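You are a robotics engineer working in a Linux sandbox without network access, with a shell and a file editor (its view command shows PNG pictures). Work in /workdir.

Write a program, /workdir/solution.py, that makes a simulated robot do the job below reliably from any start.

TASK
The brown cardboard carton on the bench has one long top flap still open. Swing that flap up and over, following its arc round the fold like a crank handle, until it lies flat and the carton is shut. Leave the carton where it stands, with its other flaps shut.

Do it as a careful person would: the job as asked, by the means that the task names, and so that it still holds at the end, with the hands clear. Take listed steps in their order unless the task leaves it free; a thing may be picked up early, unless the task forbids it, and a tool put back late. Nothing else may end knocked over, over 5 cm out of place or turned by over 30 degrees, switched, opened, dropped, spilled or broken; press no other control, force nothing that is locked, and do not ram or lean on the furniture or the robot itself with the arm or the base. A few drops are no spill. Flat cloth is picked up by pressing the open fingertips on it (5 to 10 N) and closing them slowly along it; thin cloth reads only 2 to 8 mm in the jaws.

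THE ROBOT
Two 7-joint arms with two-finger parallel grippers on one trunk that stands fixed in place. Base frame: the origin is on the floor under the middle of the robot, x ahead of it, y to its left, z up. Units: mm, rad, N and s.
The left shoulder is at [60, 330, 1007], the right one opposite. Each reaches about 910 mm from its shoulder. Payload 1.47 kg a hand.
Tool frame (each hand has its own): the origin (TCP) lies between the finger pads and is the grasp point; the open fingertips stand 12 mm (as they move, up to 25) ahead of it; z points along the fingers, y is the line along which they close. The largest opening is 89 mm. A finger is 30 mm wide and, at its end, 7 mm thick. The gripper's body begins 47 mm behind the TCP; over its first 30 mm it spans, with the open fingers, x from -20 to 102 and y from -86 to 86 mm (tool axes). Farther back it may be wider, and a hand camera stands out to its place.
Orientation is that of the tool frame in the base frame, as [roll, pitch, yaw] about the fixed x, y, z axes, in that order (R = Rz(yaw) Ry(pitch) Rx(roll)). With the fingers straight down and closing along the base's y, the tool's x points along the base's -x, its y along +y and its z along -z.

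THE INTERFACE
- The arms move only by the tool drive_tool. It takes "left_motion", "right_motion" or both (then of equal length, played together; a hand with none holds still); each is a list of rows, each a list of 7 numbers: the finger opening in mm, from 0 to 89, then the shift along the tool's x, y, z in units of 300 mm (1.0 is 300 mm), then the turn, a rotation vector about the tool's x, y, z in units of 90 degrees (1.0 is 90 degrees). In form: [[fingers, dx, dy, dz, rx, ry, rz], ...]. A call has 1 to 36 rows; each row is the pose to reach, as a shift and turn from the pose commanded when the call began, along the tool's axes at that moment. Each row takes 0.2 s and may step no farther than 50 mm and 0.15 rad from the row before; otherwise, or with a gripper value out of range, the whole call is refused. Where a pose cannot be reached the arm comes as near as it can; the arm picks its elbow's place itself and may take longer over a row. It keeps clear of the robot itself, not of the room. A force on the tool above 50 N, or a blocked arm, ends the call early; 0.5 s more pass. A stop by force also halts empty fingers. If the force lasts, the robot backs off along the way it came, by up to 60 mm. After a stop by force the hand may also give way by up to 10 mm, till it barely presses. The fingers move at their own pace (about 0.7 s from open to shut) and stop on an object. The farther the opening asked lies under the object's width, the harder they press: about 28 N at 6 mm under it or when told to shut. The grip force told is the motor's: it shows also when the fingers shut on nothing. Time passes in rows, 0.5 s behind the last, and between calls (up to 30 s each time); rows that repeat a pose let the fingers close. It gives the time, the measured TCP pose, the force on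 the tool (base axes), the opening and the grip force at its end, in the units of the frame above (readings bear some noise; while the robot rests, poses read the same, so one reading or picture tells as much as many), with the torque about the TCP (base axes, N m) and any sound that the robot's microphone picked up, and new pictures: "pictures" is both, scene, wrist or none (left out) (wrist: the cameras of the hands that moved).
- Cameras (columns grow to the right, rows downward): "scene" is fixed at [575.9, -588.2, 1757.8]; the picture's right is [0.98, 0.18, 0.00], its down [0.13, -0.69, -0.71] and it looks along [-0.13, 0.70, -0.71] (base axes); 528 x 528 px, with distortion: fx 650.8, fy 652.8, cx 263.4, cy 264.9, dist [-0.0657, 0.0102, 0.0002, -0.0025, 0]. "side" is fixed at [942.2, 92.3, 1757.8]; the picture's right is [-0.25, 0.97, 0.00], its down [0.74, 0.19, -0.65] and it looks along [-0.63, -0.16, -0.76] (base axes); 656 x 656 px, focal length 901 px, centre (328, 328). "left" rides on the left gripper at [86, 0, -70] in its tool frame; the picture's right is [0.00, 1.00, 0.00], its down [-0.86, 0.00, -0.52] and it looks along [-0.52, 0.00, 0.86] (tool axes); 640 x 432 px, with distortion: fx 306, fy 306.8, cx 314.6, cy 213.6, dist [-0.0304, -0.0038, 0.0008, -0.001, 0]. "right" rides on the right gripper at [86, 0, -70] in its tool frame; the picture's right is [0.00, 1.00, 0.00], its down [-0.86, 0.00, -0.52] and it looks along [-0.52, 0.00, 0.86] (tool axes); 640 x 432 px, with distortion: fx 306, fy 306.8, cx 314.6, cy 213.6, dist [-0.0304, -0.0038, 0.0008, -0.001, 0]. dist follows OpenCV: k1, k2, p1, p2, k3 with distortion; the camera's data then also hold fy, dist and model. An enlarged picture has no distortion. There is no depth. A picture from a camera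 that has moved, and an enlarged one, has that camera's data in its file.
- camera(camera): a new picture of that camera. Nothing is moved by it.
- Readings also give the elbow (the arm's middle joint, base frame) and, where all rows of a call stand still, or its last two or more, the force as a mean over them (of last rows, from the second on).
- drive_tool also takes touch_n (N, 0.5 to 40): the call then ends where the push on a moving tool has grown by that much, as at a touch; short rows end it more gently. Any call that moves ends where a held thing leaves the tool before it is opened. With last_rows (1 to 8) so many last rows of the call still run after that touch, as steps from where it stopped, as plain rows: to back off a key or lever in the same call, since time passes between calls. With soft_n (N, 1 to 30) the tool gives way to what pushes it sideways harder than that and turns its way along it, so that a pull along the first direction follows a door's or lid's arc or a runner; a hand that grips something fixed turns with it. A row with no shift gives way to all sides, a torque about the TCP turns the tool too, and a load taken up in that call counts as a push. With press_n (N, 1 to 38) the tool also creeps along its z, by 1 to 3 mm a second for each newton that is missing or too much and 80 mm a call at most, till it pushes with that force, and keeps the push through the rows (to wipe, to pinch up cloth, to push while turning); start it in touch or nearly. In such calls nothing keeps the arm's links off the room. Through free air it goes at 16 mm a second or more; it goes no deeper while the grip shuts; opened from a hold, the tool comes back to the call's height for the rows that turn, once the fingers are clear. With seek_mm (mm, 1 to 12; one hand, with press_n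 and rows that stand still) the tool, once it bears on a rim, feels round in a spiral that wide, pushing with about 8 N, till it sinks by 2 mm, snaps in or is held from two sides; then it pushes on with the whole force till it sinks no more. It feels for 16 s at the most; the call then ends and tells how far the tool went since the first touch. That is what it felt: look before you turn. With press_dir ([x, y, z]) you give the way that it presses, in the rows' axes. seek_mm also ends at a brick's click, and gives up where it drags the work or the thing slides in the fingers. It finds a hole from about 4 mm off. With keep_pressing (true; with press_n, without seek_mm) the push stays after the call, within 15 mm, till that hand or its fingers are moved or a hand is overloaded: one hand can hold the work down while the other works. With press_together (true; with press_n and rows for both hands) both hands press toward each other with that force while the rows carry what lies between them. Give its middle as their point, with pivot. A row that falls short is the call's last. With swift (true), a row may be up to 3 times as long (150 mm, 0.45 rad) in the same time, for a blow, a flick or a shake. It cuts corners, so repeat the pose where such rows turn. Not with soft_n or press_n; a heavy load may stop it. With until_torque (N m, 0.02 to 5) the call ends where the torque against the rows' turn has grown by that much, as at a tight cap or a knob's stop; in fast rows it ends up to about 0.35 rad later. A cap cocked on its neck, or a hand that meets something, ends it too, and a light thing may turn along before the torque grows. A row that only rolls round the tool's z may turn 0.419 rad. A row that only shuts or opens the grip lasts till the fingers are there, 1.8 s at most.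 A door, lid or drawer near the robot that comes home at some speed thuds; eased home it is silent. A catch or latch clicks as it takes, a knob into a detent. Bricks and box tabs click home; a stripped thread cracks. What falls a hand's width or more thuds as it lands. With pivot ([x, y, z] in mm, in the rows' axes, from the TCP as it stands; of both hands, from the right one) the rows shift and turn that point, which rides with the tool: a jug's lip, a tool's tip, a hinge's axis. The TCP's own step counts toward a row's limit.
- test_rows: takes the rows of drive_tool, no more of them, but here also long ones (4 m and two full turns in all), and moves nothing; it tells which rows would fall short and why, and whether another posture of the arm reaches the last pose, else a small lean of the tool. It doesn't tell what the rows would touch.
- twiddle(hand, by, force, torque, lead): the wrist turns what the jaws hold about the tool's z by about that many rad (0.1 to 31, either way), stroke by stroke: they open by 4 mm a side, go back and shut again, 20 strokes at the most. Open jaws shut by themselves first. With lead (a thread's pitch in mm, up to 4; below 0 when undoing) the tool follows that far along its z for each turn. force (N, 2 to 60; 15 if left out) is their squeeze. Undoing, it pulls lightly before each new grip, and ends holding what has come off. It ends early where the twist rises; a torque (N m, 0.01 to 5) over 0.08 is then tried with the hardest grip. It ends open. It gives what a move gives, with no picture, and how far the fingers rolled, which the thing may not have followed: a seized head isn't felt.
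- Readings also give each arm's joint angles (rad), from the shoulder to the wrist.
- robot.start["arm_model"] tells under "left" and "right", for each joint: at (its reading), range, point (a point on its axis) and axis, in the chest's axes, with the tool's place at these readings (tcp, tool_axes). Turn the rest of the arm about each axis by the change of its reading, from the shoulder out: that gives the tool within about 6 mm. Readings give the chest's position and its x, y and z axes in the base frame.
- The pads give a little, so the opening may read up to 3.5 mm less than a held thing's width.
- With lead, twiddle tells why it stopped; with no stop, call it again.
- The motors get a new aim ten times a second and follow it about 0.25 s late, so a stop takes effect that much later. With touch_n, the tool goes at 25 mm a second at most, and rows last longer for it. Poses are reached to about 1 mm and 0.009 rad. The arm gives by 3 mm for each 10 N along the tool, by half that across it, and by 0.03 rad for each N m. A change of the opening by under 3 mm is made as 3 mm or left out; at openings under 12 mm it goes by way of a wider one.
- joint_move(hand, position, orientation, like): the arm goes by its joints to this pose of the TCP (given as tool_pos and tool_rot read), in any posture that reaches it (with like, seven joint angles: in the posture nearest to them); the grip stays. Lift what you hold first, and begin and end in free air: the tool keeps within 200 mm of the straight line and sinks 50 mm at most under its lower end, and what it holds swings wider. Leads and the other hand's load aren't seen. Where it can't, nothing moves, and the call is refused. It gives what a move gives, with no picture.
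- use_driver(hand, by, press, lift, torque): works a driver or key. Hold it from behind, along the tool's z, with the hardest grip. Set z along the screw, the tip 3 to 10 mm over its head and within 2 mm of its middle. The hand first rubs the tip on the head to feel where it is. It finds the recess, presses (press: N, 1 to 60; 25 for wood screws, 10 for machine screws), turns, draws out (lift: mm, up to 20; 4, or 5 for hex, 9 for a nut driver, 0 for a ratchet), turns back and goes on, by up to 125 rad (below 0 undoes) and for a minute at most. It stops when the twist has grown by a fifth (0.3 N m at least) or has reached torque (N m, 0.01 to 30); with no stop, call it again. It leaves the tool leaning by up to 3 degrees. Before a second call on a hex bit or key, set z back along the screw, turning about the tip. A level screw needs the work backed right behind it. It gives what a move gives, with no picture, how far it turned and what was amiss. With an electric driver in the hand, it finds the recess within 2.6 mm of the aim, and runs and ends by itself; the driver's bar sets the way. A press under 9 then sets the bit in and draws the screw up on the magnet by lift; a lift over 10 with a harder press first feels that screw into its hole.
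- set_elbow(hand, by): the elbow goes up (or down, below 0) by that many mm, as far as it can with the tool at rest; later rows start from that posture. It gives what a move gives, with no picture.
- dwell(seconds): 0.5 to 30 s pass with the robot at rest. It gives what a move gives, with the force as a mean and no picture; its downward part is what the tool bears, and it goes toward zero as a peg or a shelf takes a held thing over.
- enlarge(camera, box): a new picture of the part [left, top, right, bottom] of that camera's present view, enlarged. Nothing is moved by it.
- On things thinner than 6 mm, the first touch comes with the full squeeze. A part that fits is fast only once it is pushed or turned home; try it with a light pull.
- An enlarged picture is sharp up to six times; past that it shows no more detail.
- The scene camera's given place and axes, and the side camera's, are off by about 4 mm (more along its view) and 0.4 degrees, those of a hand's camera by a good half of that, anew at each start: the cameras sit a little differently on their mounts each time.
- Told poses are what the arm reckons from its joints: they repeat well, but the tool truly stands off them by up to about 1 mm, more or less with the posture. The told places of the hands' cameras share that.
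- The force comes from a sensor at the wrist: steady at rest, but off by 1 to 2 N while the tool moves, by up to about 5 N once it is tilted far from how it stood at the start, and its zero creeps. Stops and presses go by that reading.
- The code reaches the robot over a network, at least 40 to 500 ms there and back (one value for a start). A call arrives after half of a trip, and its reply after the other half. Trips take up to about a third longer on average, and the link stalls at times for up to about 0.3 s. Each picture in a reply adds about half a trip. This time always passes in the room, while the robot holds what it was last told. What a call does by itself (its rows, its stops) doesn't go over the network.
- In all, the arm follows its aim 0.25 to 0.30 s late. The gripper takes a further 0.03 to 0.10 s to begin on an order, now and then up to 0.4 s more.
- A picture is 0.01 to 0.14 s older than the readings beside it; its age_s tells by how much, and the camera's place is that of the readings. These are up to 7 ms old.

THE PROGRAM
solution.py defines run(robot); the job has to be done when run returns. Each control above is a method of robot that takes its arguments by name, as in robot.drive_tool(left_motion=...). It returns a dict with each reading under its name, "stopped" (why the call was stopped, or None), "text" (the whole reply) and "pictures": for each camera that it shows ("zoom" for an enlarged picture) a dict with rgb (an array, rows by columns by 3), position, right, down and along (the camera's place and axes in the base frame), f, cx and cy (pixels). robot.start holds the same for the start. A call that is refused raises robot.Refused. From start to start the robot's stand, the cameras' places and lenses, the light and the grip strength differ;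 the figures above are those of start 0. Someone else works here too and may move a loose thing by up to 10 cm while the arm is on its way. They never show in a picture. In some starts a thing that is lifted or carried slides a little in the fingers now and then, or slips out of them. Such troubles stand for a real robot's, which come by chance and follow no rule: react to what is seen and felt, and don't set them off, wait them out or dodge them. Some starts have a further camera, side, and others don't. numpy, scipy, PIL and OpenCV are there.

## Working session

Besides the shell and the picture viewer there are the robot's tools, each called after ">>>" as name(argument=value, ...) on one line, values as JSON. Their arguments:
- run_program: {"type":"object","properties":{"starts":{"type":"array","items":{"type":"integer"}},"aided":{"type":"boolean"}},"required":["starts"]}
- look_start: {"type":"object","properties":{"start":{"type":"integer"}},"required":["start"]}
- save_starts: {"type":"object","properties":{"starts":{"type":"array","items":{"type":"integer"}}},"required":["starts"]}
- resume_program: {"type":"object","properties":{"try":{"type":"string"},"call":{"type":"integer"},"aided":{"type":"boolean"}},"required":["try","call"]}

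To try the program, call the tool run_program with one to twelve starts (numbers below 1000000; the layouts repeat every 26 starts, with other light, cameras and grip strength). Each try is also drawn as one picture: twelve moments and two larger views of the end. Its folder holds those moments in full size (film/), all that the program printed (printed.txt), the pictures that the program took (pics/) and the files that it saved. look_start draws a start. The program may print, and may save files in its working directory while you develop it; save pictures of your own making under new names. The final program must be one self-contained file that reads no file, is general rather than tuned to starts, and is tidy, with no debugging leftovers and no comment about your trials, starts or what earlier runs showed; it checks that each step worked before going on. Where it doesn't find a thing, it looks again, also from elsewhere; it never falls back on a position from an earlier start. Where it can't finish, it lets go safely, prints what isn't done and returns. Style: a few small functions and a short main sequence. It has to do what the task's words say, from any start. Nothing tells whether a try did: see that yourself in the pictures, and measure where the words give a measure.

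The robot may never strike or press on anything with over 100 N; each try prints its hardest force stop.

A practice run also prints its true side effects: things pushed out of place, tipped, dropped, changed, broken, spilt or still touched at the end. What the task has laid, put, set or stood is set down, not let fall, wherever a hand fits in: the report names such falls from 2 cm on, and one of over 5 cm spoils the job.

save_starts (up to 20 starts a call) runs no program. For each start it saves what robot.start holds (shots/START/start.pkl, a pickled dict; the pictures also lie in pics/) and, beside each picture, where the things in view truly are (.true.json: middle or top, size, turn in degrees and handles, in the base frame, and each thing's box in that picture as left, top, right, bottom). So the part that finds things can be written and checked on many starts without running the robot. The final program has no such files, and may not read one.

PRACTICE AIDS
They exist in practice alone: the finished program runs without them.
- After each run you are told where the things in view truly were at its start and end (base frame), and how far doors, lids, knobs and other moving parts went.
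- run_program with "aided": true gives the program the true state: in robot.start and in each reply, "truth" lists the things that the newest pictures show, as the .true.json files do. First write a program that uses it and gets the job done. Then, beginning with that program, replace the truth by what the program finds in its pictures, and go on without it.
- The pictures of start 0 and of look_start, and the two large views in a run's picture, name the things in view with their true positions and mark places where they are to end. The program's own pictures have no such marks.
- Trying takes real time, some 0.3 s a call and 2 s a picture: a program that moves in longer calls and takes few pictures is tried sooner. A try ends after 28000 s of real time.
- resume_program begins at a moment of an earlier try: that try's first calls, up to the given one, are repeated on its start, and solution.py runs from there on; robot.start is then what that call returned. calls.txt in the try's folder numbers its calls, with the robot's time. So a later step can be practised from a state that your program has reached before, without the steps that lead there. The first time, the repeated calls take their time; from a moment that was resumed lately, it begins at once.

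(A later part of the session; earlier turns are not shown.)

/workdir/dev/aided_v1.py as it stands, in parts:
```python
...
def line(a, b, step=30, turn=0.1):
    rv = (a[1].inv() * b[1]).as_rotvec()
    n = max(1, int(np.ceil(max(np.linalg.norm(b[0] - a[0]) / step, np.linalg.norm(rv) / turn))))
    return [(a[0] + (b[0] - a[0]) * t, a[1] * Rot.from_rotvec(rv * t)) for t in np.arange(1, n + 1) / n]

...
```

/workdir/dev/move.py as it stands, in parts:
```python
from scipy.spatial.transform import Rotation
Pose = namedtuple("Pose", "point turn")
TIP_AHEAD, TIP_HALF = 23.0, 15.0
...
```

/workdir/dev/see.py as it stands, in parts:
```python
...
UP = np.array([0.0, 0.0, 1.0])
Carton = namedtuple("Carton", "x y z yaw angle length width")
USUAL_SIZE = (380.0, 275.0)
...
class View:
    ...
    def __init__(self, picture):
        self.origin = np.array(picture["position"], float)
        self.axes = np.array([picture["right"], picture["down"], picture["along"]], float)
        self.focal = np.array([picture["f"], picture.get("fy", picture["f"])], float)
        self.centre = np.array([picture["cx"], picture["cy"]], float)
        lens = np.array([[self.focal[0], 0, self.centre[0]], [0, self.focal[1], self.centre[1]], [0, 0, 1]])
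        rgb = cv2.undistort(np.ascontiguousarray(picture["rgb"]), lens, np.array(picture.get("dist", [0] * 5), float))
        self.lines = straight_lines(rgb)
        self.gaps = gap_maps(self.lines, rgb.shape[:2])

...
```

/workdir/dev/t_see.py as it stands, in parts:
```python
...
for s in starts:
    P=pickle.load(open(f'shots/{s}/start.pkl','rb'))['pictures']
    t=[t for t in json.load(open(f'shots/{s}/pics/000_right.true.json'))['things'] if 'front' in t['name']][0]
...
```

View /workdir/pics/m3.png

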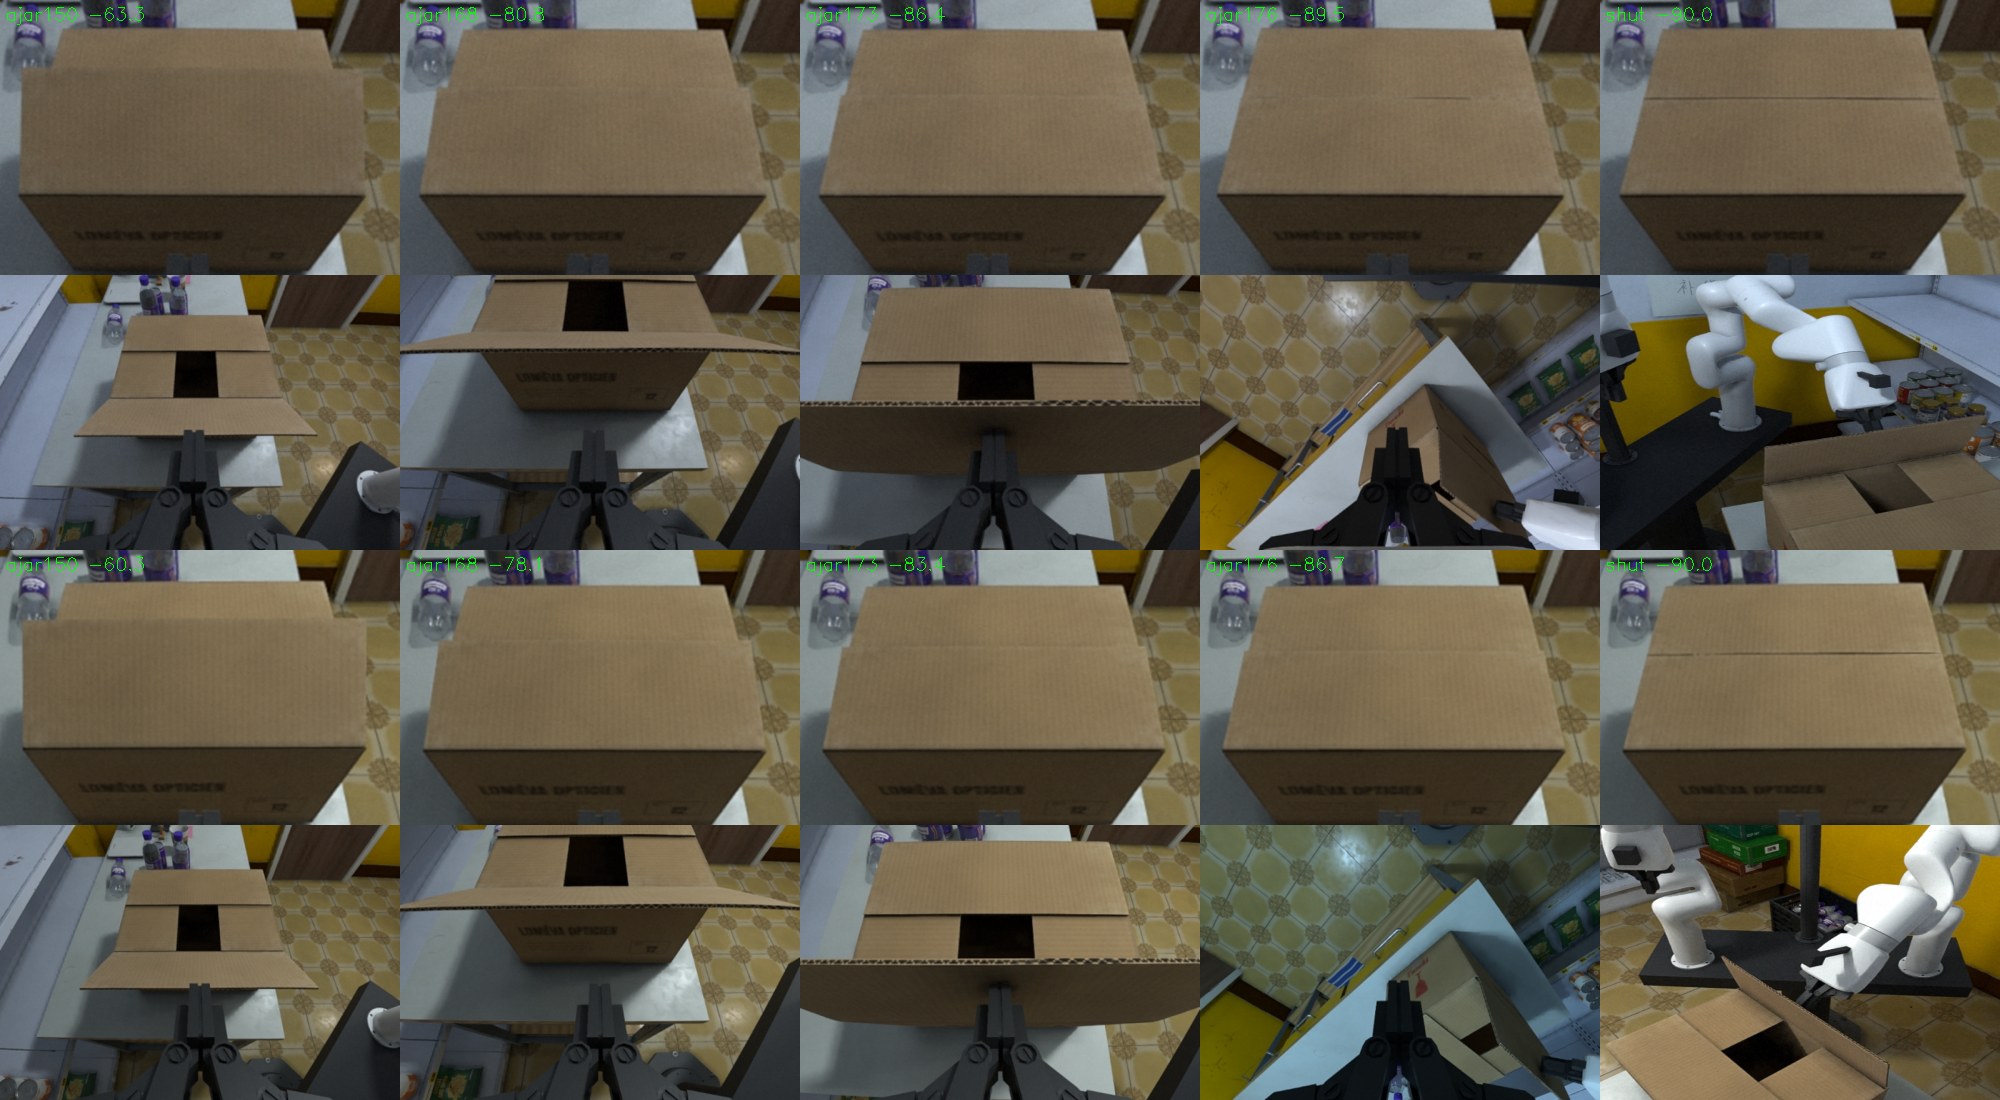

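```bash
cd /workdir; cat > solution.py <<'E'
"""Shut a carton's open long flap by walking it round its fold with the closed fingertips."""
from collections import namedtuple

import cv2
import numpy as np
from scipy.spatial.transform import Rotation

# x, y, z is the middle of the flap's fold, and yaw points from there across the top.
# The flap's angle is 0 when it sticks out level and pi when it is shut.
Carton = namedtuple("Carton", "x y z yaw angle length width")
Pose = namedtuple("Pose", "point turn")

UP = np.array([0.0, 0.0, 1.0])
ROUGH_SIZE = (375.0, 275.0)     # of the carton's top; the fit refines it
CARD = 5.0                      # thickness
UPRIGHT, NEARLY_SHUT, ALMOST_HOME = np.radians([100, 140, 174])
TOP, OPENING, FLAP = slice(0, 5), slice(5, 7), slice(7, 10)     # groups of edges
DIRECTIONS = 24

PUSH_RADIUS = 100.0             # from the fold to the fingertips
PUSH_PITCH = np.radians(40)     # of the fingers, below level
TIP_AHEAD, TIP_HALF_WIDTH = 23.0, 15.0
EASY_POSTURE = [0.4, -0.7, 0.0, 2.3, 0.0, 0.7, 0.0]
GUARD_N, HOME_N = 15, 4
ATTEMPTS = 4


class Trouble(Exception):
    """A step did not work."""


# ---------------------------------------------------------------- seeing

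class View:
    """An undistorted picture with its camera and its straight lines."""

    def __init__(self, picture):
        self.origin = np.array(picture["position"], float)
        self.axes = np.array([picture["right"], picture["down"], picture["along"]], float)
        self.focal = np.array([picture["f"], picture.get("fy", picture["f"])], float)
        self.centre = np.array([picture["cx"], picture["cy"]], float)
        lens = np.diag([*self.focal, 1.0])
        lens[:2, 2] = self.centre
        dist = np.array(picture.get("dist", np.zeros(5)), float)
        self.rgb = cv2.undistort(np.array(picture["rgb"], np.float32), lens, dist)
        self.lines = straight_lines(self.rgb)
        self.gaps = gap_maps(self.lines, self.rgb.shape[:2])

    def rays(self, pixels):
        return (pixels - self.centre) / self.focal @ self.axes[:2] + self.axes[2]

    def project(self, points):
        local = (points - self.origin) @ self.axes.T
        depth = np.maximum(local[..., 2], 1.0)
        return local[..., :2] / depth[..., None] * self.focal + self.centre, depth

    def support(self, edges, slack):
        """The share of each edge that lies within slack mm of a line running the same way."""
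        share = np.linspace(0.06, 0.94, 8)[:, None]
        pixels, depth = self.project(edges[..., :1, :] * (1 - share) + edges[..., 1:, :] * share)
        way = direction_index(pixels[..., -1:, :] - pixels[..., :1, :])
        col, row = np.moveaxis(np.rint(pixels).astype(int), -1, 0)
        rows, cols = self.gaps.shape[1:]
        seen = (col >= 0) & (col < cols) & (row >= 0) & (row < rows) & (depth > 30)
        gap = self.gaps[way, row * seen, col * seen] * depth / self.focal[0]
        return (seen * np.clip(1 - (gap / slack) ** 2, 0, 1)).mean(-1)


def straight_lines(rgb):
    """Line segments where the brightness or the warmth of the colour changes."""
    level = 110 * np.log(cv2.GaussianBlur(rgb, (0, 0), 0.8) + 10)
    lines = np.zeros((0, 2, 2))
    for channel in (level.mean(2) - 250, level[..., 0] - level[..., 2] + 100):
        found = cv2.createLineSegmentDetector().detect(channel.clip(0, 255).astype(np.uint8))[0]
        if found is not None:
            lines = np.concatenate([lines, found.reshape(-1, 2, 2)])
    return lines[np.linalg.norm(lines[:, 1] - lines[:, 0], axis=1) > 16]


def direction_index(step):
    return np.rint(np.arctan2(step[..., 1], step[..., 0]) * DIRECTIONS / np.pi).astype(int) % DIRECTIONS


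def gap_maps(lines, shape):
    """For each direction, every pixel's distance to the nearest line that runs about that way."""
    sheets = np.ones((DIRECTIONS, *shape), np.uint8)
    for (a, b), way in zip(np.rint(lines).astype(int).tolist(), direction_index(lines[:, 1] - lines[:, 0])):
        for near in (way - 1, way, way + 1):
            cv2.line(sheets[near % DIRECTIONS], a, b, 0)
    return np.array([cv2.distanceTransform(sheet, cv2.DIST_L2, 5).clip(0, 999) for sheet in sheets])


def own_edges(angle, length, width):
    """The edges of the top, the opening and the flap, in the carton's axes (inward, along the fold, up)."""
    zero, end, half = 0 * width, length / 2, width / 2
    tip_in, tip_up = -half * np.cos(angle), half * np.sin(angle)
    edges = [[(u, -end, zero), (u, end, zero)] for u in (zero, half, width)]
    edges += [[(zero, s, zero), (width, s, zero)] for s in (-end, end)]
    edges += [[(zero, s, zero - CARD), (half, s, zero - CARD)] for s in (half - end, end - half)]
    edges += [[(zero, s, zero), (tip_in, s, tip_up)] for s in (-end, end)]
    edges += [[(tip_in, -end, tip_up), (tip_in, end, tip_up)]]
    return np.moveaxis(np.array(edges), (0, 1, 2), (-3, -2, -1))


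def score(views, cartons, slack, group=slice(None)):
    """How well the views bear out each carton: 0 to 1 for each view, summed."""
    values = np.asarray(cartons, float).T
    x, y, z, yaw = values[:4, ..., None, None]
    u, s, w = np.moveaxis(own_edges(*values[4:])[..., group, :, :], -1, 0)
    edges = np.stack([x + u * np.cos(yaw) - s * np.sin(yaw), y + u * np.sin(yaw) + s * np.cos(yaw), z + w], -1)
    return sum(view.support(edges, slack).mean(-1) for view in views)


def guesses(views, heights):
    """Cartons before the robot that have one of their level edges on a line of a view."""
    as_complex = [1, 1j, 0]
    own = own_edges(0.0, *ROUGH_SIZE)[:OPENING.stop] @ as_complex
    own = np.concatenate([own, own[:, ::-1]])
    found = []
    for view in views:
        rays = view.rays(np.concatenate([view.lines, view.lines[:, ::-1]]))
        rays = rays[(rays[..., 2] < -0.1).all(1)]
        for z in heights:
            ends = (view.origin + rays * (z - view.origin[2]) / rays[..., 2:]) @ as_complex
            ratio = (ends[:, 1:] - ends[:, :1]) / (own[:, 1] - own[:, 0])
            yaw = np.angle(ratio)
            fold = ends[:, :1] - own[:, 0] * np.exp(1j * yaw)
            fits = (abs(ratio) > 0.6) & (abs(ratio) < 1.1) & (abs(fold - 550) < 500)
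            found += [(p.real, p.imag, z, a, 0, *ROUGH_SIZE) for p, a in zip(fold[fits], yaw[fits])]
    return np.array(found).reshape(-1, 7)


def with_best_angle(views, carton):
    tries = np.tile(carton, (141, 1))
    tries[:, 4] = np.linspace(0, NEARLY_SHUT, len(tries))
    return tries[score(views, tries, 14, FLAP).argmax()]


def refined(views, carton):
    random = np.random.default_rng(0)
    for scale in np.geomspace(1, 0.08, 24):
        tries = carton + scale * random.normal(size=(160, 7)) * [8, 8, 8, 0.03, 0.06, 6, 6]
        carton = tries[np.argsort(score(views, tries, 6 + 12 * scale))[-12:]].mean(0)
    return carton


def find_carton(views, near=None):
    """The carton that best fits the views, or None; near is where it was seen last."""
    tries = guesses(views, near.z + np.array([-10, 0, 10]) if near else np.arange(750, 1200, 12))
    if near:
        tries = tries[np.cos(tries[:, 3] - near.yaw) > 0.5]
    if not len(tries):
        return None
    batches = np.array_split(tries, len(tries) // 4000 + 1)
    marks = np.concatenate([score(views, batch, 14, slice(OPENING.stop)) for batch in batches])
    tries = tries[np.argsort(-marks)[:400]]
    distinct = np.unique(np.rint(tries[:, :4] / [50, 50, 50, 0.4]), axis=0, return_index=True)[1]
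    tries = list(tries[np.sort(distinct)[:30]]) + ([near] if near else [])
    tries = np.array([with_best_angle(views, t) for t in tries])
    tries = np.array([refined(views, t) for t in tries[np.argsort(-score(views, tries, 14))[:4]]])
    carton = Carton(*tries[score(views, tries, 8).argmax()])
    if score(views, carton, 10, FLAP) > 0.9 and score(views, carton, 10) > 1.0:
        return carton
    if near and score(views, carton, 10, TOP) > 1.0:
        return carton._replace(angle=NEARLY_SHUT)
    return None


def seam_shows(view, carton):
    """Seen from the fold's side, the thin dark seam runs the whole length only if the flap lies flat."""
    inward, along = axes_of(carton)
    across = carton.width / 2 + np.arange(-24, 24.1, 0.5)
    lengthwise = np.linspace(-0.4, 0.4, 200) * carton.length
    points = np.array(carton[:3]) + across[:, None] * inward + lengthwise[:, None, None] * along
    pixels = view.project(points)[0].astype(np.float32)
    strips = cv2.remap(view.rgb.mean(2), pixels, None, cv2.INTER_LINEAR).reshape(20, 10, -1).mean(1)
    beside = np.minimum(strips[:, :-24], strips[:, 24:])
    darker = 1 - (strips[:, 12:-12] + 1) / (beside + 1)
    return (darker.max(1) > 0.12).mean() >= 0.85


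def look(robot, near=None):
    return find_carton([View(robot.camera(camera=name)["pictures"][name]) for name in robot.start["pictures"]], near)


def same_place(a, b):
    return np.linalg.norm(np.subtract(a[:2], b[:2])) < 20 and np.cos(a.yaw - b.yaw) > np.cos(0.1)


# ---------------------------------------------------------------- moving

class Arm:
    def __init__(self, robot, side):
        self.robot, self.side, self.reading = robot, side, robot.start
        self.fingers = 89

    @property
    def pose(self):
        point, turn = (self.reading[f"{self.side}_tool_{what}"] for what in ("pos", "rot"))
        return Pose(np.array(point, float), Rotation.from_euler("xyz", turn))

    def rows(self, poses):
        here, back = self.pose.point, self.pose.turn.inv()
        rows = [[self.fingers, *back.apply(p.point - here) / 300, *(back * p.turn).as_rotvec() / (np.pi / 2)]
                for p in poses]
        return {f"{self.side}_motion": np.array(rows).tolist()}

    def reaches(self, poses):
        return "fall short" not in self.robot.test_rows(**self.rows(poses))["text"]

    def drive(self, poses, **options):
        """Run through the poses; returns why the arm was stopped, or None."""
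        for i in range(0, len(poses), 36):
            self.reading = self.robot.drive_tool(**self.rows(poses[i:i + 36]), **options)
            if self.reading["stopped"]:
                break
        return self.reading["stopped"]

    def follow(self, poses, **options):
        stopped = self.drive(poses, **options)
        if stopped or np.linalg.norm(self.pose.point - poses[-1].point) > 10:
            raise Trouble(f"the {self.side} hand did not get where it should ({stopped or 'it fell short'})")

    def go(self, pose, **options):
        self.follow(straight(self.pose, pose), **options)

    def go_by_joints(self, pose):
        self.reading = self.robot.joint_move(hand=self.side, position=pose.point.tolist(),
                                             orientation=pose.turn.as_euler("xyz").tolist(), like=EASY_POSTURE)


def axes_of(carton):
    inward = np.array([np.cos(carton.yaw), np.sin(carton.yaw), 0])
    return inward, np.cross(UP, inward)


def pointing_inward(carton, pitch):
    """The hand's turn with the fingers across the fold and the camera on top."""
    return Rotation.from_euler("xyz", [np.pi, pitch - np.pi / 2, carton.yaw])


def lookout(carton, height=240):
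    return Pose(np.array(carton[:3]) - 200 * axes_of(carton)[0] + height * UP, pointing_inward(carton, 0.55))


def on_flap(carton, angle, gap=0.0):
    """The pose with the fingertips gap mm off the outer face of the flap when it stands at that angle."""
    inward = axes_of(carton)[0]
    radial = np.sin(angle) * UP - np.cos(angle) * inward
    outer = -np.cos(angle) * UP - np.sin(angle) * inward
    turn = pointing_inward(carton, min(PUSH_PITCH, angle + 0.05))
    across, _, ahead = turn.as_matrix().T
    stand_off = CARD / 2 + TIP_HALF_WIDTH * abs(across @ outer) + gap
    return Pose(np.array(carton[:3]) + PUSH_RADIUS * radial + stand_off * outer - TIP_AHEAD * ahead, turn)


def drawn_back(pose, by=100):
    return Pose(pose.point - pose.turn.apply([0, 0, by]), pose.turn)


def straight(a, b, step=25.0):
    turn = (a.turn.inv() * b.turn).as_rotvec()
    count = int(max(np.linalg.norm(b.point - a.point) / step, np.linalg.norm(turn) / 0.09)) + 1
    return [Pose(a.point + (b.point - a.point) * t, a.turn * Rotation.from_rotvec(turn * t))
            for t in np.arange(1, count + 1) / count]


def arc(carton, first, last, step=0.045):
    return [on_flap(carton, angle) for angle in np.linspace(first, last, int((last - first) / step) + 2)]


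# ---------------------------------------------------------------- the job

def search(robot, arms):
    """Find the carton, raising and tilting the hands' cameras while it is not seen."""
    carton = find_carton([View(picture) for picture in robot.start["pictures"].values()])
    for _ in range(2):
        if not carton:
            for arm in arms:
                arm.go(Pose(arm.pose.point + 30 * UP, Rotation.from_rotvec([0, -0.25, 0]) * arm.pose.turn))
            carton = look(robot)
    if not carton:
        raise Trouble("no carton with an open flap was seen")
    return carton


def take_station(arms, carton):
    """Bring the hand that the flap faces to the lookout, with the other one out of its way."""
    arm, other = arms if np.sin(carton.yaw) < 0 else arms[::-1]
    aside = 1 if other.side == "left" else -1
    room = 190 - aside * other.pose.point[1]
    if room > 0:
        other.go(Pose(other.pose.point + [0, aside * room, 0], other.pose.turn))
    arm.fingers = 0
    arm.go_by_joints(lookout(carton))
    return arm


def survey(robot, arm, carton):
    """Look from over the flap, following the carton until it is seen where it was expected."""
    for height in (240, 240, 300, 300):
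        arm.go(lookout(carton, height))
        seen = look(robot, carton) or look(robot)
        if seen and same_place(seen, carton):
            return seen
        carton = seen or carton
    raise Trouble("the carton was not seen standing still")


def confirm(robot, carton, angle):
    seen = look(robot, carton)
    if not seen or not same_place(seen, carton):
        raise Trouble("the carton is no longer seen in its place")
    if seen.angle < angle - 0.25:
        raise Trouble("the flap is not where the fingertips should have it")


def reach_flap(robot, arm, carton):
    ready = on_flap(carton, carton.angle, gap=25)
    if not arm.reaches([drawn_back(ready), ready] + arc(carton, carton.angle, np.pi, step=0.2)):
        raise Trouble("the flap's arc is out of reach")
    arm.go(drawn_back(ready), touch_n=GUARD_N)
    confirm(robot, carton, carton.angle)
    arm.go(ready, touch_n=GUARD_N)
    arm.go(on_flap(carton, carton.angle), touch_n=GUARD_N)


def swing_flap(robot, arm, carton):
    if carton.angle < UPRIGHT:
        arm.follow(arc(carton, carton.angle, UPRIGHT), touch_n=GUARD_N)
        confirm(robot, carton, UPRIGHT)
    arm.drive(arc(carton, max(carton.angle, UPRIGHT), ALMOST_HOME), touch_n=GUARD_N)


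def press_home(robot, arm, carton):
    """Ease the flap down until it bears on the carton, lift off and see that it stays flat."""
    if np.linalg.norm(arm.pose.point - on_flap(carton, np.pi).point) > 20:
        raise Trouble("the flap was held up on its way")
    arm.drive(straight(arm.pose, on_flap(carton, np.pi, gap=-12), step=0.5), touch_n=HOME_N)
    arm.go(drawn_back(on_flap(carton, np.pi, gap=70), by=45))
    robot.dwell(seconds=1.5)
    if not seam_shows(View(robot.camera(camera=arm.side)["pictures"][arm.side]), carton):
        raise Trouble("the flap is not seen lying flat")


def back_away(arm, carton):
    """Draw the fingers off the flap along their own line, then rise to the lookout."""
    if arm.pose.point[2] < carton.z + 200:
        arm.drive(straight(arm.pose, drawn_back(arm.pose, by=80)))
    arm.drive(straight(arm.pose, lookout(carton)))


def run(robot):
    arms = [Arm(robot, "left"), Arm(robot, "right")]
    try:
        carton = search(robot, arms)
        arm = take_station(arms, carton)
    except (Trouble, robot.Refused) as trouble:
        print(f"Not done, the flap is still open: {trouble}.")
        return
    for _ in range(ATTEMPTS):
        try:
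            carton = survey(robot, arm, carton)
            reach_flap(robot, arm, carton)
            swing_flap(robot, arm, carton)
            press_home(robot, arm, carton)
            print("The carton is shut.")
            return
        except (Trouble, robot.Refused) as trouble:
            print(f"Backing away: {trouble}.")
        finally:
            back_away(arm, carton)
    print("Not done: the flap could not be seen to be shut.")
E
cat > dev/t2.py <<'E'
import sys,pickle,json,time,numpy as np,glob
sys.path.insert(0,'.')
from solution import *
np.set_printoptions(precision=2,suppress=True,linewidth=200)
def show(tag,V,c,t):
    if not c: print(tag,'NONE'); return
    print(tag,np.array(c[:3])-t['pivot'],'yaw %.1f ang %.1f (true %.1f) L %.0f W %.0f'%(np.degrees(c.yaw)+45,np.degrees(c.angle),90-t['now'],c.length,c.width),'flap %.2f all %.2f top %.2f'%(score(V,c,10,FLAP),score(V,c,10),score(V,c,10,TOP)))
if sys.argv[1]=='start':
  for s in range(26):
    P=pickle.load(open(f'shots/{s}/start.pkl','rb'))['pictures']
    t=[t for t in json.load(open(f'shots/{s}/pics/000_right.true.json'))['things'] if 'front' in t['name']][0]
    V=[View(P[c]) for c in ('scene','left','right')]
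    show(s,V,find_carton(V),t)
else:
  for f in sys.argv[2:]:
    log=pickle.load(open(f,'rb'))
    for cams in (('scene','left','right'),('scene','left','right','side')):
      near=None
      for tag,P,t in log:
        V=[View(P[c]) for c in cams if c in P]
        c=find_carton(V,near)
        near=near or c
        show(tag,V,c,t[0]); 
        if tag not in('look','pre','mid'): print('    seam',seam_shows(V[1],near))
E
python3 dev/t2.py start; python3 dev/t2.py log runs/005_start6/log.pkl runs/005_start16/log.pkl
```

```text
0 [-6.16  3.04  3.45] yaw -0.4 ang 34.5 (true 34.7) L 370 W 274 flap 2.19 all 1.90 top 1.61
1 [-4.15 -1.06  0.23] yaw -0.4 ang 34.5 (true 34.7) L 370 W 274 flap 2.45 all 1.97 top 1.49
2 [-7.31  0.31 -0.21] yaw 0.2 ang 34.9 (true 34.7) L 368 W 273 flap 2.26 all 1.97 top 1.61
3 [-1.75 -5.06 -0.8 ] yaw -0.2 ang 34.7 (true 34.7) L 371 W 273 flap 2.15 all 2.07 top 1.89
4 [-1.52 -2.48  4.32] yaw -0.0 ang 33.3 (true 34.7) L 367 W 272 flap 2.66 all 2.10 top 1.64
5 [-2.07  3.03 -3.2 ] yaw -0.2 ang 34.9 (true 34.7) L 371 W 275 flap 2.18 all 1.81 top 1.34
6 [-0.91 -0.79 -2.  ] yaw -1.0 ang 34.4 (true 34.7) L 372 W 275 flap 2.07 all 1.99 top 1.79
7 [-3.59 -1.39 -3.51] yaw -0.1 ang 36.1 (true 34.7) L 376 W 281 flap 2.59 all 2.11 top 1.61
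8 [ 2.03 -3.   -5.95] yaw -0.1 ang 34.8 (true 34.7) L 377 W 279 flap 2.81 all 2.04 top 1.52
9 [-0.62  2.44 -3.21] yaw -0.1 ang 35.7 (true 34.7) L 372 W 276 flap 2.29 all 1.96 top 1.64
10 [-1.26  1.9  -1.18] yaw 0.2 ang 34.8 (true 34.7) L 372 W 276 flap 2.53 all 2.12 top 1.62
11 [5.54 0.78 1.51] yaw -0.4 ang 33.2 (true 34.7) L 373 W 278 flap 2.12 all 1.64 top 1.25
12 [ 0.3  -4.22 -1.3 ] yaw -0.1 ang 34.7 (true 34.7) L 374 W 277 flap 2.02 all 1.97 top 1.79
13 [-0.78 -1.   -2.35] yaw 0.5 ang 35.5 (true 34.7) L 376 W 277 flap 2.00 all 1.38 top 0.94
14 [-2.24 -1.9  -3.38] yaw 0.3 ang 34.9 (true 34.7) L 374 W 276 flap 2.41 all 2.04 top 1.68
15 [-5.55 -4.94  5.47] yaw 1.3 ang 37.5 (true 34.7) L 370 W 277 flap 1.94 all 1.67 top 1.45
16 [-3.08 -0.64  1.7 ] yaw 0.5 ang 35.3 (true 34.7) L 370 W 274 flap 2.62 all 2.04 top 1.56
17 [ 3.41  0.74 -3.89] yaw -0.1 ang 34.3 (true 34.7) L 378 W 283 flap 2.06 all 1.97 top 1.80
18 [-7.29  1.11 -1.96] yaw 0.2 ang 35.9 (true 34.7) L 370 W 276 flap 2.54 all 2.16 top 1.70
19 [-4.62 -1.97 -1.82] yaw 0.5 ang 35.9 (true 34.7) L 372 W 275 flap 2.37 all 2.08 top 1.84
20 [ 3.71 -4.37  0.9 ] yaw -0.7 ang 34.4 (true 34.7) L 374 W 277 flap 2.29 all 2.06 top 1.72
21 [0.39 2.04 0.66] yaw -0.0 ang 34.6 (true 34.7) L 374 W 276 flap 1.97 all 1.58 top 1.25
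22 [ 2.95  3.38 -3.39] yaw -0.7 ang 34.5 (true 34.7) L 374 W 278 flap 2.52 all 1.91 top 1.41
23 [-5.26 -4.85  3.44] yaw 0.4 ang 33.5 (true 34.7) L 367 W 269 flap 2.41 all 2.06 top 1.80
24 [-0.75 -1.58 -0.48] yaw 0.4 ang 37.0 (true 34.7) L 373 W 278 flap 2.58 all 1.85 top 1.28
25 [-3.17 -0.41  0.94] yaw -0.4 ang 35.4 (true 34.7) L 370 W 275 flap 2.32 all 1.96 top 1.60
look [ 1.9   1.32 -4.38] yaw -0.1 ang 35.4 (true 34.7) L 378 W 280 flap 2.50 all 2.03 top 1.42
pre [ 0.7  -0.3  -1.98] yaw -0.1 ang 34.9 (true 34.7) L 374 W 276 flap 2.56 all 1.89 top 1.12
mid [ 0.4   2.25 -3.82] yaw -0.1 ang 100.7 (true 101.5) L 378 W 280 flap 1.85 all 1.44 top 1.22
ajar150 [-0.47  0.92  1.36] yaw -0.1 ang 140.0 (true 153.3) L 370 W 278 flap 0.38 all 0.77 top 1.15
    seam False
ajar168 [2.21 4.04 2.75] yaw -0.3 ang 140.0 (true 170.8) L 375 W 278 flap 0.10 all 0.75 top 1.43
    seam False
ajar173 [ 1.1   2.98 -0.19] yaw -0.2 ang 140.0 (true 176.4) L 376 W 281 flap 0.08 all 0.79 top 1.53
    seam False
ajar176 [-0.43  2.92 -2.1 ] yaw 0.1 ang 140.0 (true 179.5) L 375 W 282 flap 0.06 all 0.82 top 1.61
    seam False
shut [-0.78  2.96 -1.14] yaw 0.2 ang 140.0 (true 180.0) L 373 W 283 flap 0.04 all 0.82 top 1.61
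    seam True
look [ 1.66 -0.42 -2.43] yaw -0.1 ang 35.1 (true 34.7) L 376 W 279 flap 3.44 all 2.93 top 2.29
pre [ 1.47 -0.98 -2.17] yaw -0.1 ang 35.0 (true 34.7) L 374 W 277 flap 3.47 all 2.79 top 1.97
mid [ 0.66  1.94 -2.98] yaw 0.1 ang 100.7 (true 101.5) L 377 W 279 flap 2.66 all 2.05 top 1.95
ajar150 [ 0.71  1.42 -0.04] yaw -0.1 ang 154.1 (true 153.3) L 373 W 278 flap 2.35 all 1.66 top 1.75
    seam False
ajar168 [1.44 4.08 2.27] yaw -0.2 ang 140.0 (true 170.8) L 374 W 276 flap 0.08 all 1.03 top 2.01
    seam False
ajar173 [0.74 2.09 0.5 ] yaw -0.2 ang 140.0 (true 176.4) L 376 W 278 flap 0.08 all 1.13 top 2.22
    seam False
ajar176 [-1.25  2.56 -1.09] yaw -0.0 ang 140.0 (true 179.5) L 374 W 281 flap 0.06 all 1.17 top 2.31
    seam False
shut [-1.07  1.38 -1.1 ] yaw 0.3 ang 58.8 (true 180.0) L 373 W 281 flap 0.96 all 1.47 top 2.36
    seam True
look [-3.75 -2.81 -0.78] yaw 0.3 ang 34.9 (true 34.7) L 371 W 275 flap 2.37 all 2.14 top 1.69
pre [-3.67 -3.4  -1.17] yaw 0.4 ang 34.8 (true 34.7) L 370 W 275 flap 2.48 all 1.93 top 1.21
mid [-5.91 -2.27 -1.76] yaw 0.5 ang 100.0 (true 100.0) L 371 W 275 flap 2.00 all 1.70 top 1.41
ajar150 [-5.78 -1.61 -0.32] yaw 0.1 ang 150.7 (true 150.3) L 371 W 277 flap 1.58 all 1.11 top 1.14
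    seam False
ajar168 [-3.48  0.01 -1.09] yaw 0.2 ang 140.0 (true 168.1) L 371 W 275 flap 0.33 all 0.75 top 1.30
    seam False
ajar173 [-5.63 -2.05 -0.79] yaw 0.5 ang 140.0 (true 173.4) L 373 W 275 flap 0.29 all 0.82 top 1.47
    seam False
ajar176 [-6.22 -2.12 -1.08] yaw 0.4 ang 140.0 (true 176.7) L 373 W 276 flap 0.30 all 0.85 top 1.51
    seam False
shut [-6.94 -2.64 -1.15] yaw 0.7 ang 140.0 (true 180.0) L 372 W 277 flap 0.33 all 0.89 top 1.57
    seam True
look [-3.02 -1.38 -0.24] yaw 0.4 ang 35.2 (true 34.7) L 367 W 274 flap 2.80 all 2.57 top 2.19
pre [-2.68 -1.51 -0.2 ] yaw 0.4 ang 34.8 (true 34.7) L 365 W 274 flap 2.93 all 2.41 top 1.77
mid [-3.3  -1.24 -0.88] yaw 0.6 ang 99.7 (true 100.0) L 364 W 274 flap 2.56 all 2.16 top 1.89
ajar150 [-4.19  0.56 -0.24] yaw 0.3 ang 150.4 (true 150.3) L 367 W 277 flap 2.13 all 1.57 top 1.67
    seam False
ajar168 [ 0.88  5.51 -1.45] yaw 0.6 ang 140.0 (true 168.1) L 367 W 276 flap 0.32 all 1.15 top 2.12
    seam False
ajar173 [-2.65  2.32 -0.05] yaw -0.1 ang 140.0 (true 173.4) L 365 W 276 flap 0.32 all 1.19 top 2.19
    seam False
ajar176 [-3.31  1.73 -0.02] yaw 0.1 ang 140.0 (true 176.7) L 364 W 277 flap 0.32 all 1.20 top 2.20
    seam False
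shut [-1.77  3.5  -3.32] yaw 0.3 ang 140.0 (true 180.0) L 363 W 276 flap 0.30 all 1.21 top 2.24
    seam True
```

```bash
cd /workdir; sed -i 's/FLAP) > 0.9 and score(views, carton, 10) > 1.0/FLAP) > 1.25 and score(views, carton, 10) > 1.0/' solution.py
cat > dev/t_neg.py <<'E'
import sys,pickle,json,numpy as np,cv2
sys.path.insert(0,'.')
import solution as S
from solution import *
np.set_printoptions(precision=2,suppress=True,linewidth=200)
for s in range(0,26,2):
    P=pickle.load(open(f'shots/{s}/start.pkl','rb'))['pictures']
    V=[View(p) for p in P.values()]
    c=find_carton(V)
    inw,al=axes_of(c)
    box=np.array([np.array(c[:3])+u*inw+a*al+w*UP for u in(-135,295) for a in(-210,210) for w in(-240,95)])
    for v in V:
        hull=cv2.convexHull(v.project(box)[0].astype(np.float32))
        v.lines=np.array([l for l in v.lines if cv2.pointPolygonTest(hull,tuple(map(float,l.mean(0))),False)<0]).reshape(-1,2,2)
        v.gaps=gap_maps(v.lines,v.rgb.shape[:2])
    rec=[]
    old=S.Carton
    def spy(*a):
        k=old(*a); rec.append(k); return k
    S.Carton=spy
    a=find_carton(V); b=find_carton(V,c)
    S.Carton=old
    print(s,a,b,[np.array([score(V,k,10,FLAP),score(V,k,10),score(V,k,10,TOP)]) for k in rec])
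E
python3 dev/t_neg.py
cat > dev/wrap.py <<'E'


class _Log:
    def __init__(self, robot):
        self._r = robot; self.start = robot.start; self.Refused = robot.Refused
    def __getattr__(self, name):
        def call(**kw):
            r = getattr(self._r, name)(**kw)
            if name == "test_rows": print("  test", r["text"][:200])
            elif name != "camera":
                h = "right" if "right_motion" in kw else "left"
                print(" ", r["clock"], name, h, (r["stopped"] or "")[:40], r[h + "_tool_pos"], r[h + "_force"], r[h + "_joint angles"], [l for l in r["text"].split("\n") if "heard" in l])
            return r
        return call

_find, _run = find_carton, run
def find_carton(views, near=None):
    c = _find(views, near)
    print("  found", c and (np.round(c[:3], 1).tolist(), np.round(np.degrees(c[3:5]), 1).tolist(), np.round(c[5:]).tolist(), [round(float(score(views, c, 10, g)), 2) for g in (FLAP, slice(None), TOP)]))
    return c
def run(robot):
    _run(_Log(robot))
E
cp solution.py dev/sol.py; cat dev/sol.py dev/wrap.py > solution.py
```

```text
0 None None [array([1.  , 0.97, 0.78]), array([0.8 , 0.88, 0.6 ])]
2 None None [array([1.39, 0.94, 0.48]), array([0.94, 0.76, 0.49])]
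4 None None [array([0.93, 0.97, 0.66]), array([1.35, 0.91, 0.61])]
6 Carton(x=np.float64(414.99267508717793), y=np.float64(99.93365361549299), z=np.float64(989.8611392658385), yaw=np.float64(2.347849014945699), angle=np.float64(1.9072754686692246), length=np.float64(373.46245970533437), width=np.float64(288.11869416117025)) None [array([1.46, 1.01, 0.56]), array([1.43, 0.84, 0.41])]
8 None None [array([0.94, 0.92, 0.54]), array([0.9 , 0.86, 0.62])]
10 None None [array([1.  , 0.85, 0.61]), array([0.81, 0.77, 0.51])]
12 None None [array([1.05, 0.95, 0.83]), array([0.98, 0.8 , 0.46])]
14 None None [array([0.96, 0.88, 0.8 ]), array([1.11, 0.94, 0.75])]
16 None None [array([0.63, 0.85, 0.58]), array([0.82, 0.75, 0.8 ])]
18 None None [array([0.93, 0.88, 0.78]), array([0.86, 0.82, 0.57])]
20 Carton(x=np.float64(548.4597618992599), y=np.float64(135.35164550811731), z=np.float64(798.5131758981132), yaw=np.float64(2.3487079989621455), angle=np.float64(1.730871699047187), length=np.float64(377.0758230819201), width=np.float64(258.33626056850466)) None [array([1.36, 1.03, 0.88]), array([1.14, 0.93, 0.38])]
22 None None [array([1.09, 0.86, 0.5 ]), array([0.98, 0.72, 0.66])]
24 None None [array([0.97, 0.87, 0.72]), array([0.98, 0.75, 0.52])]
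```

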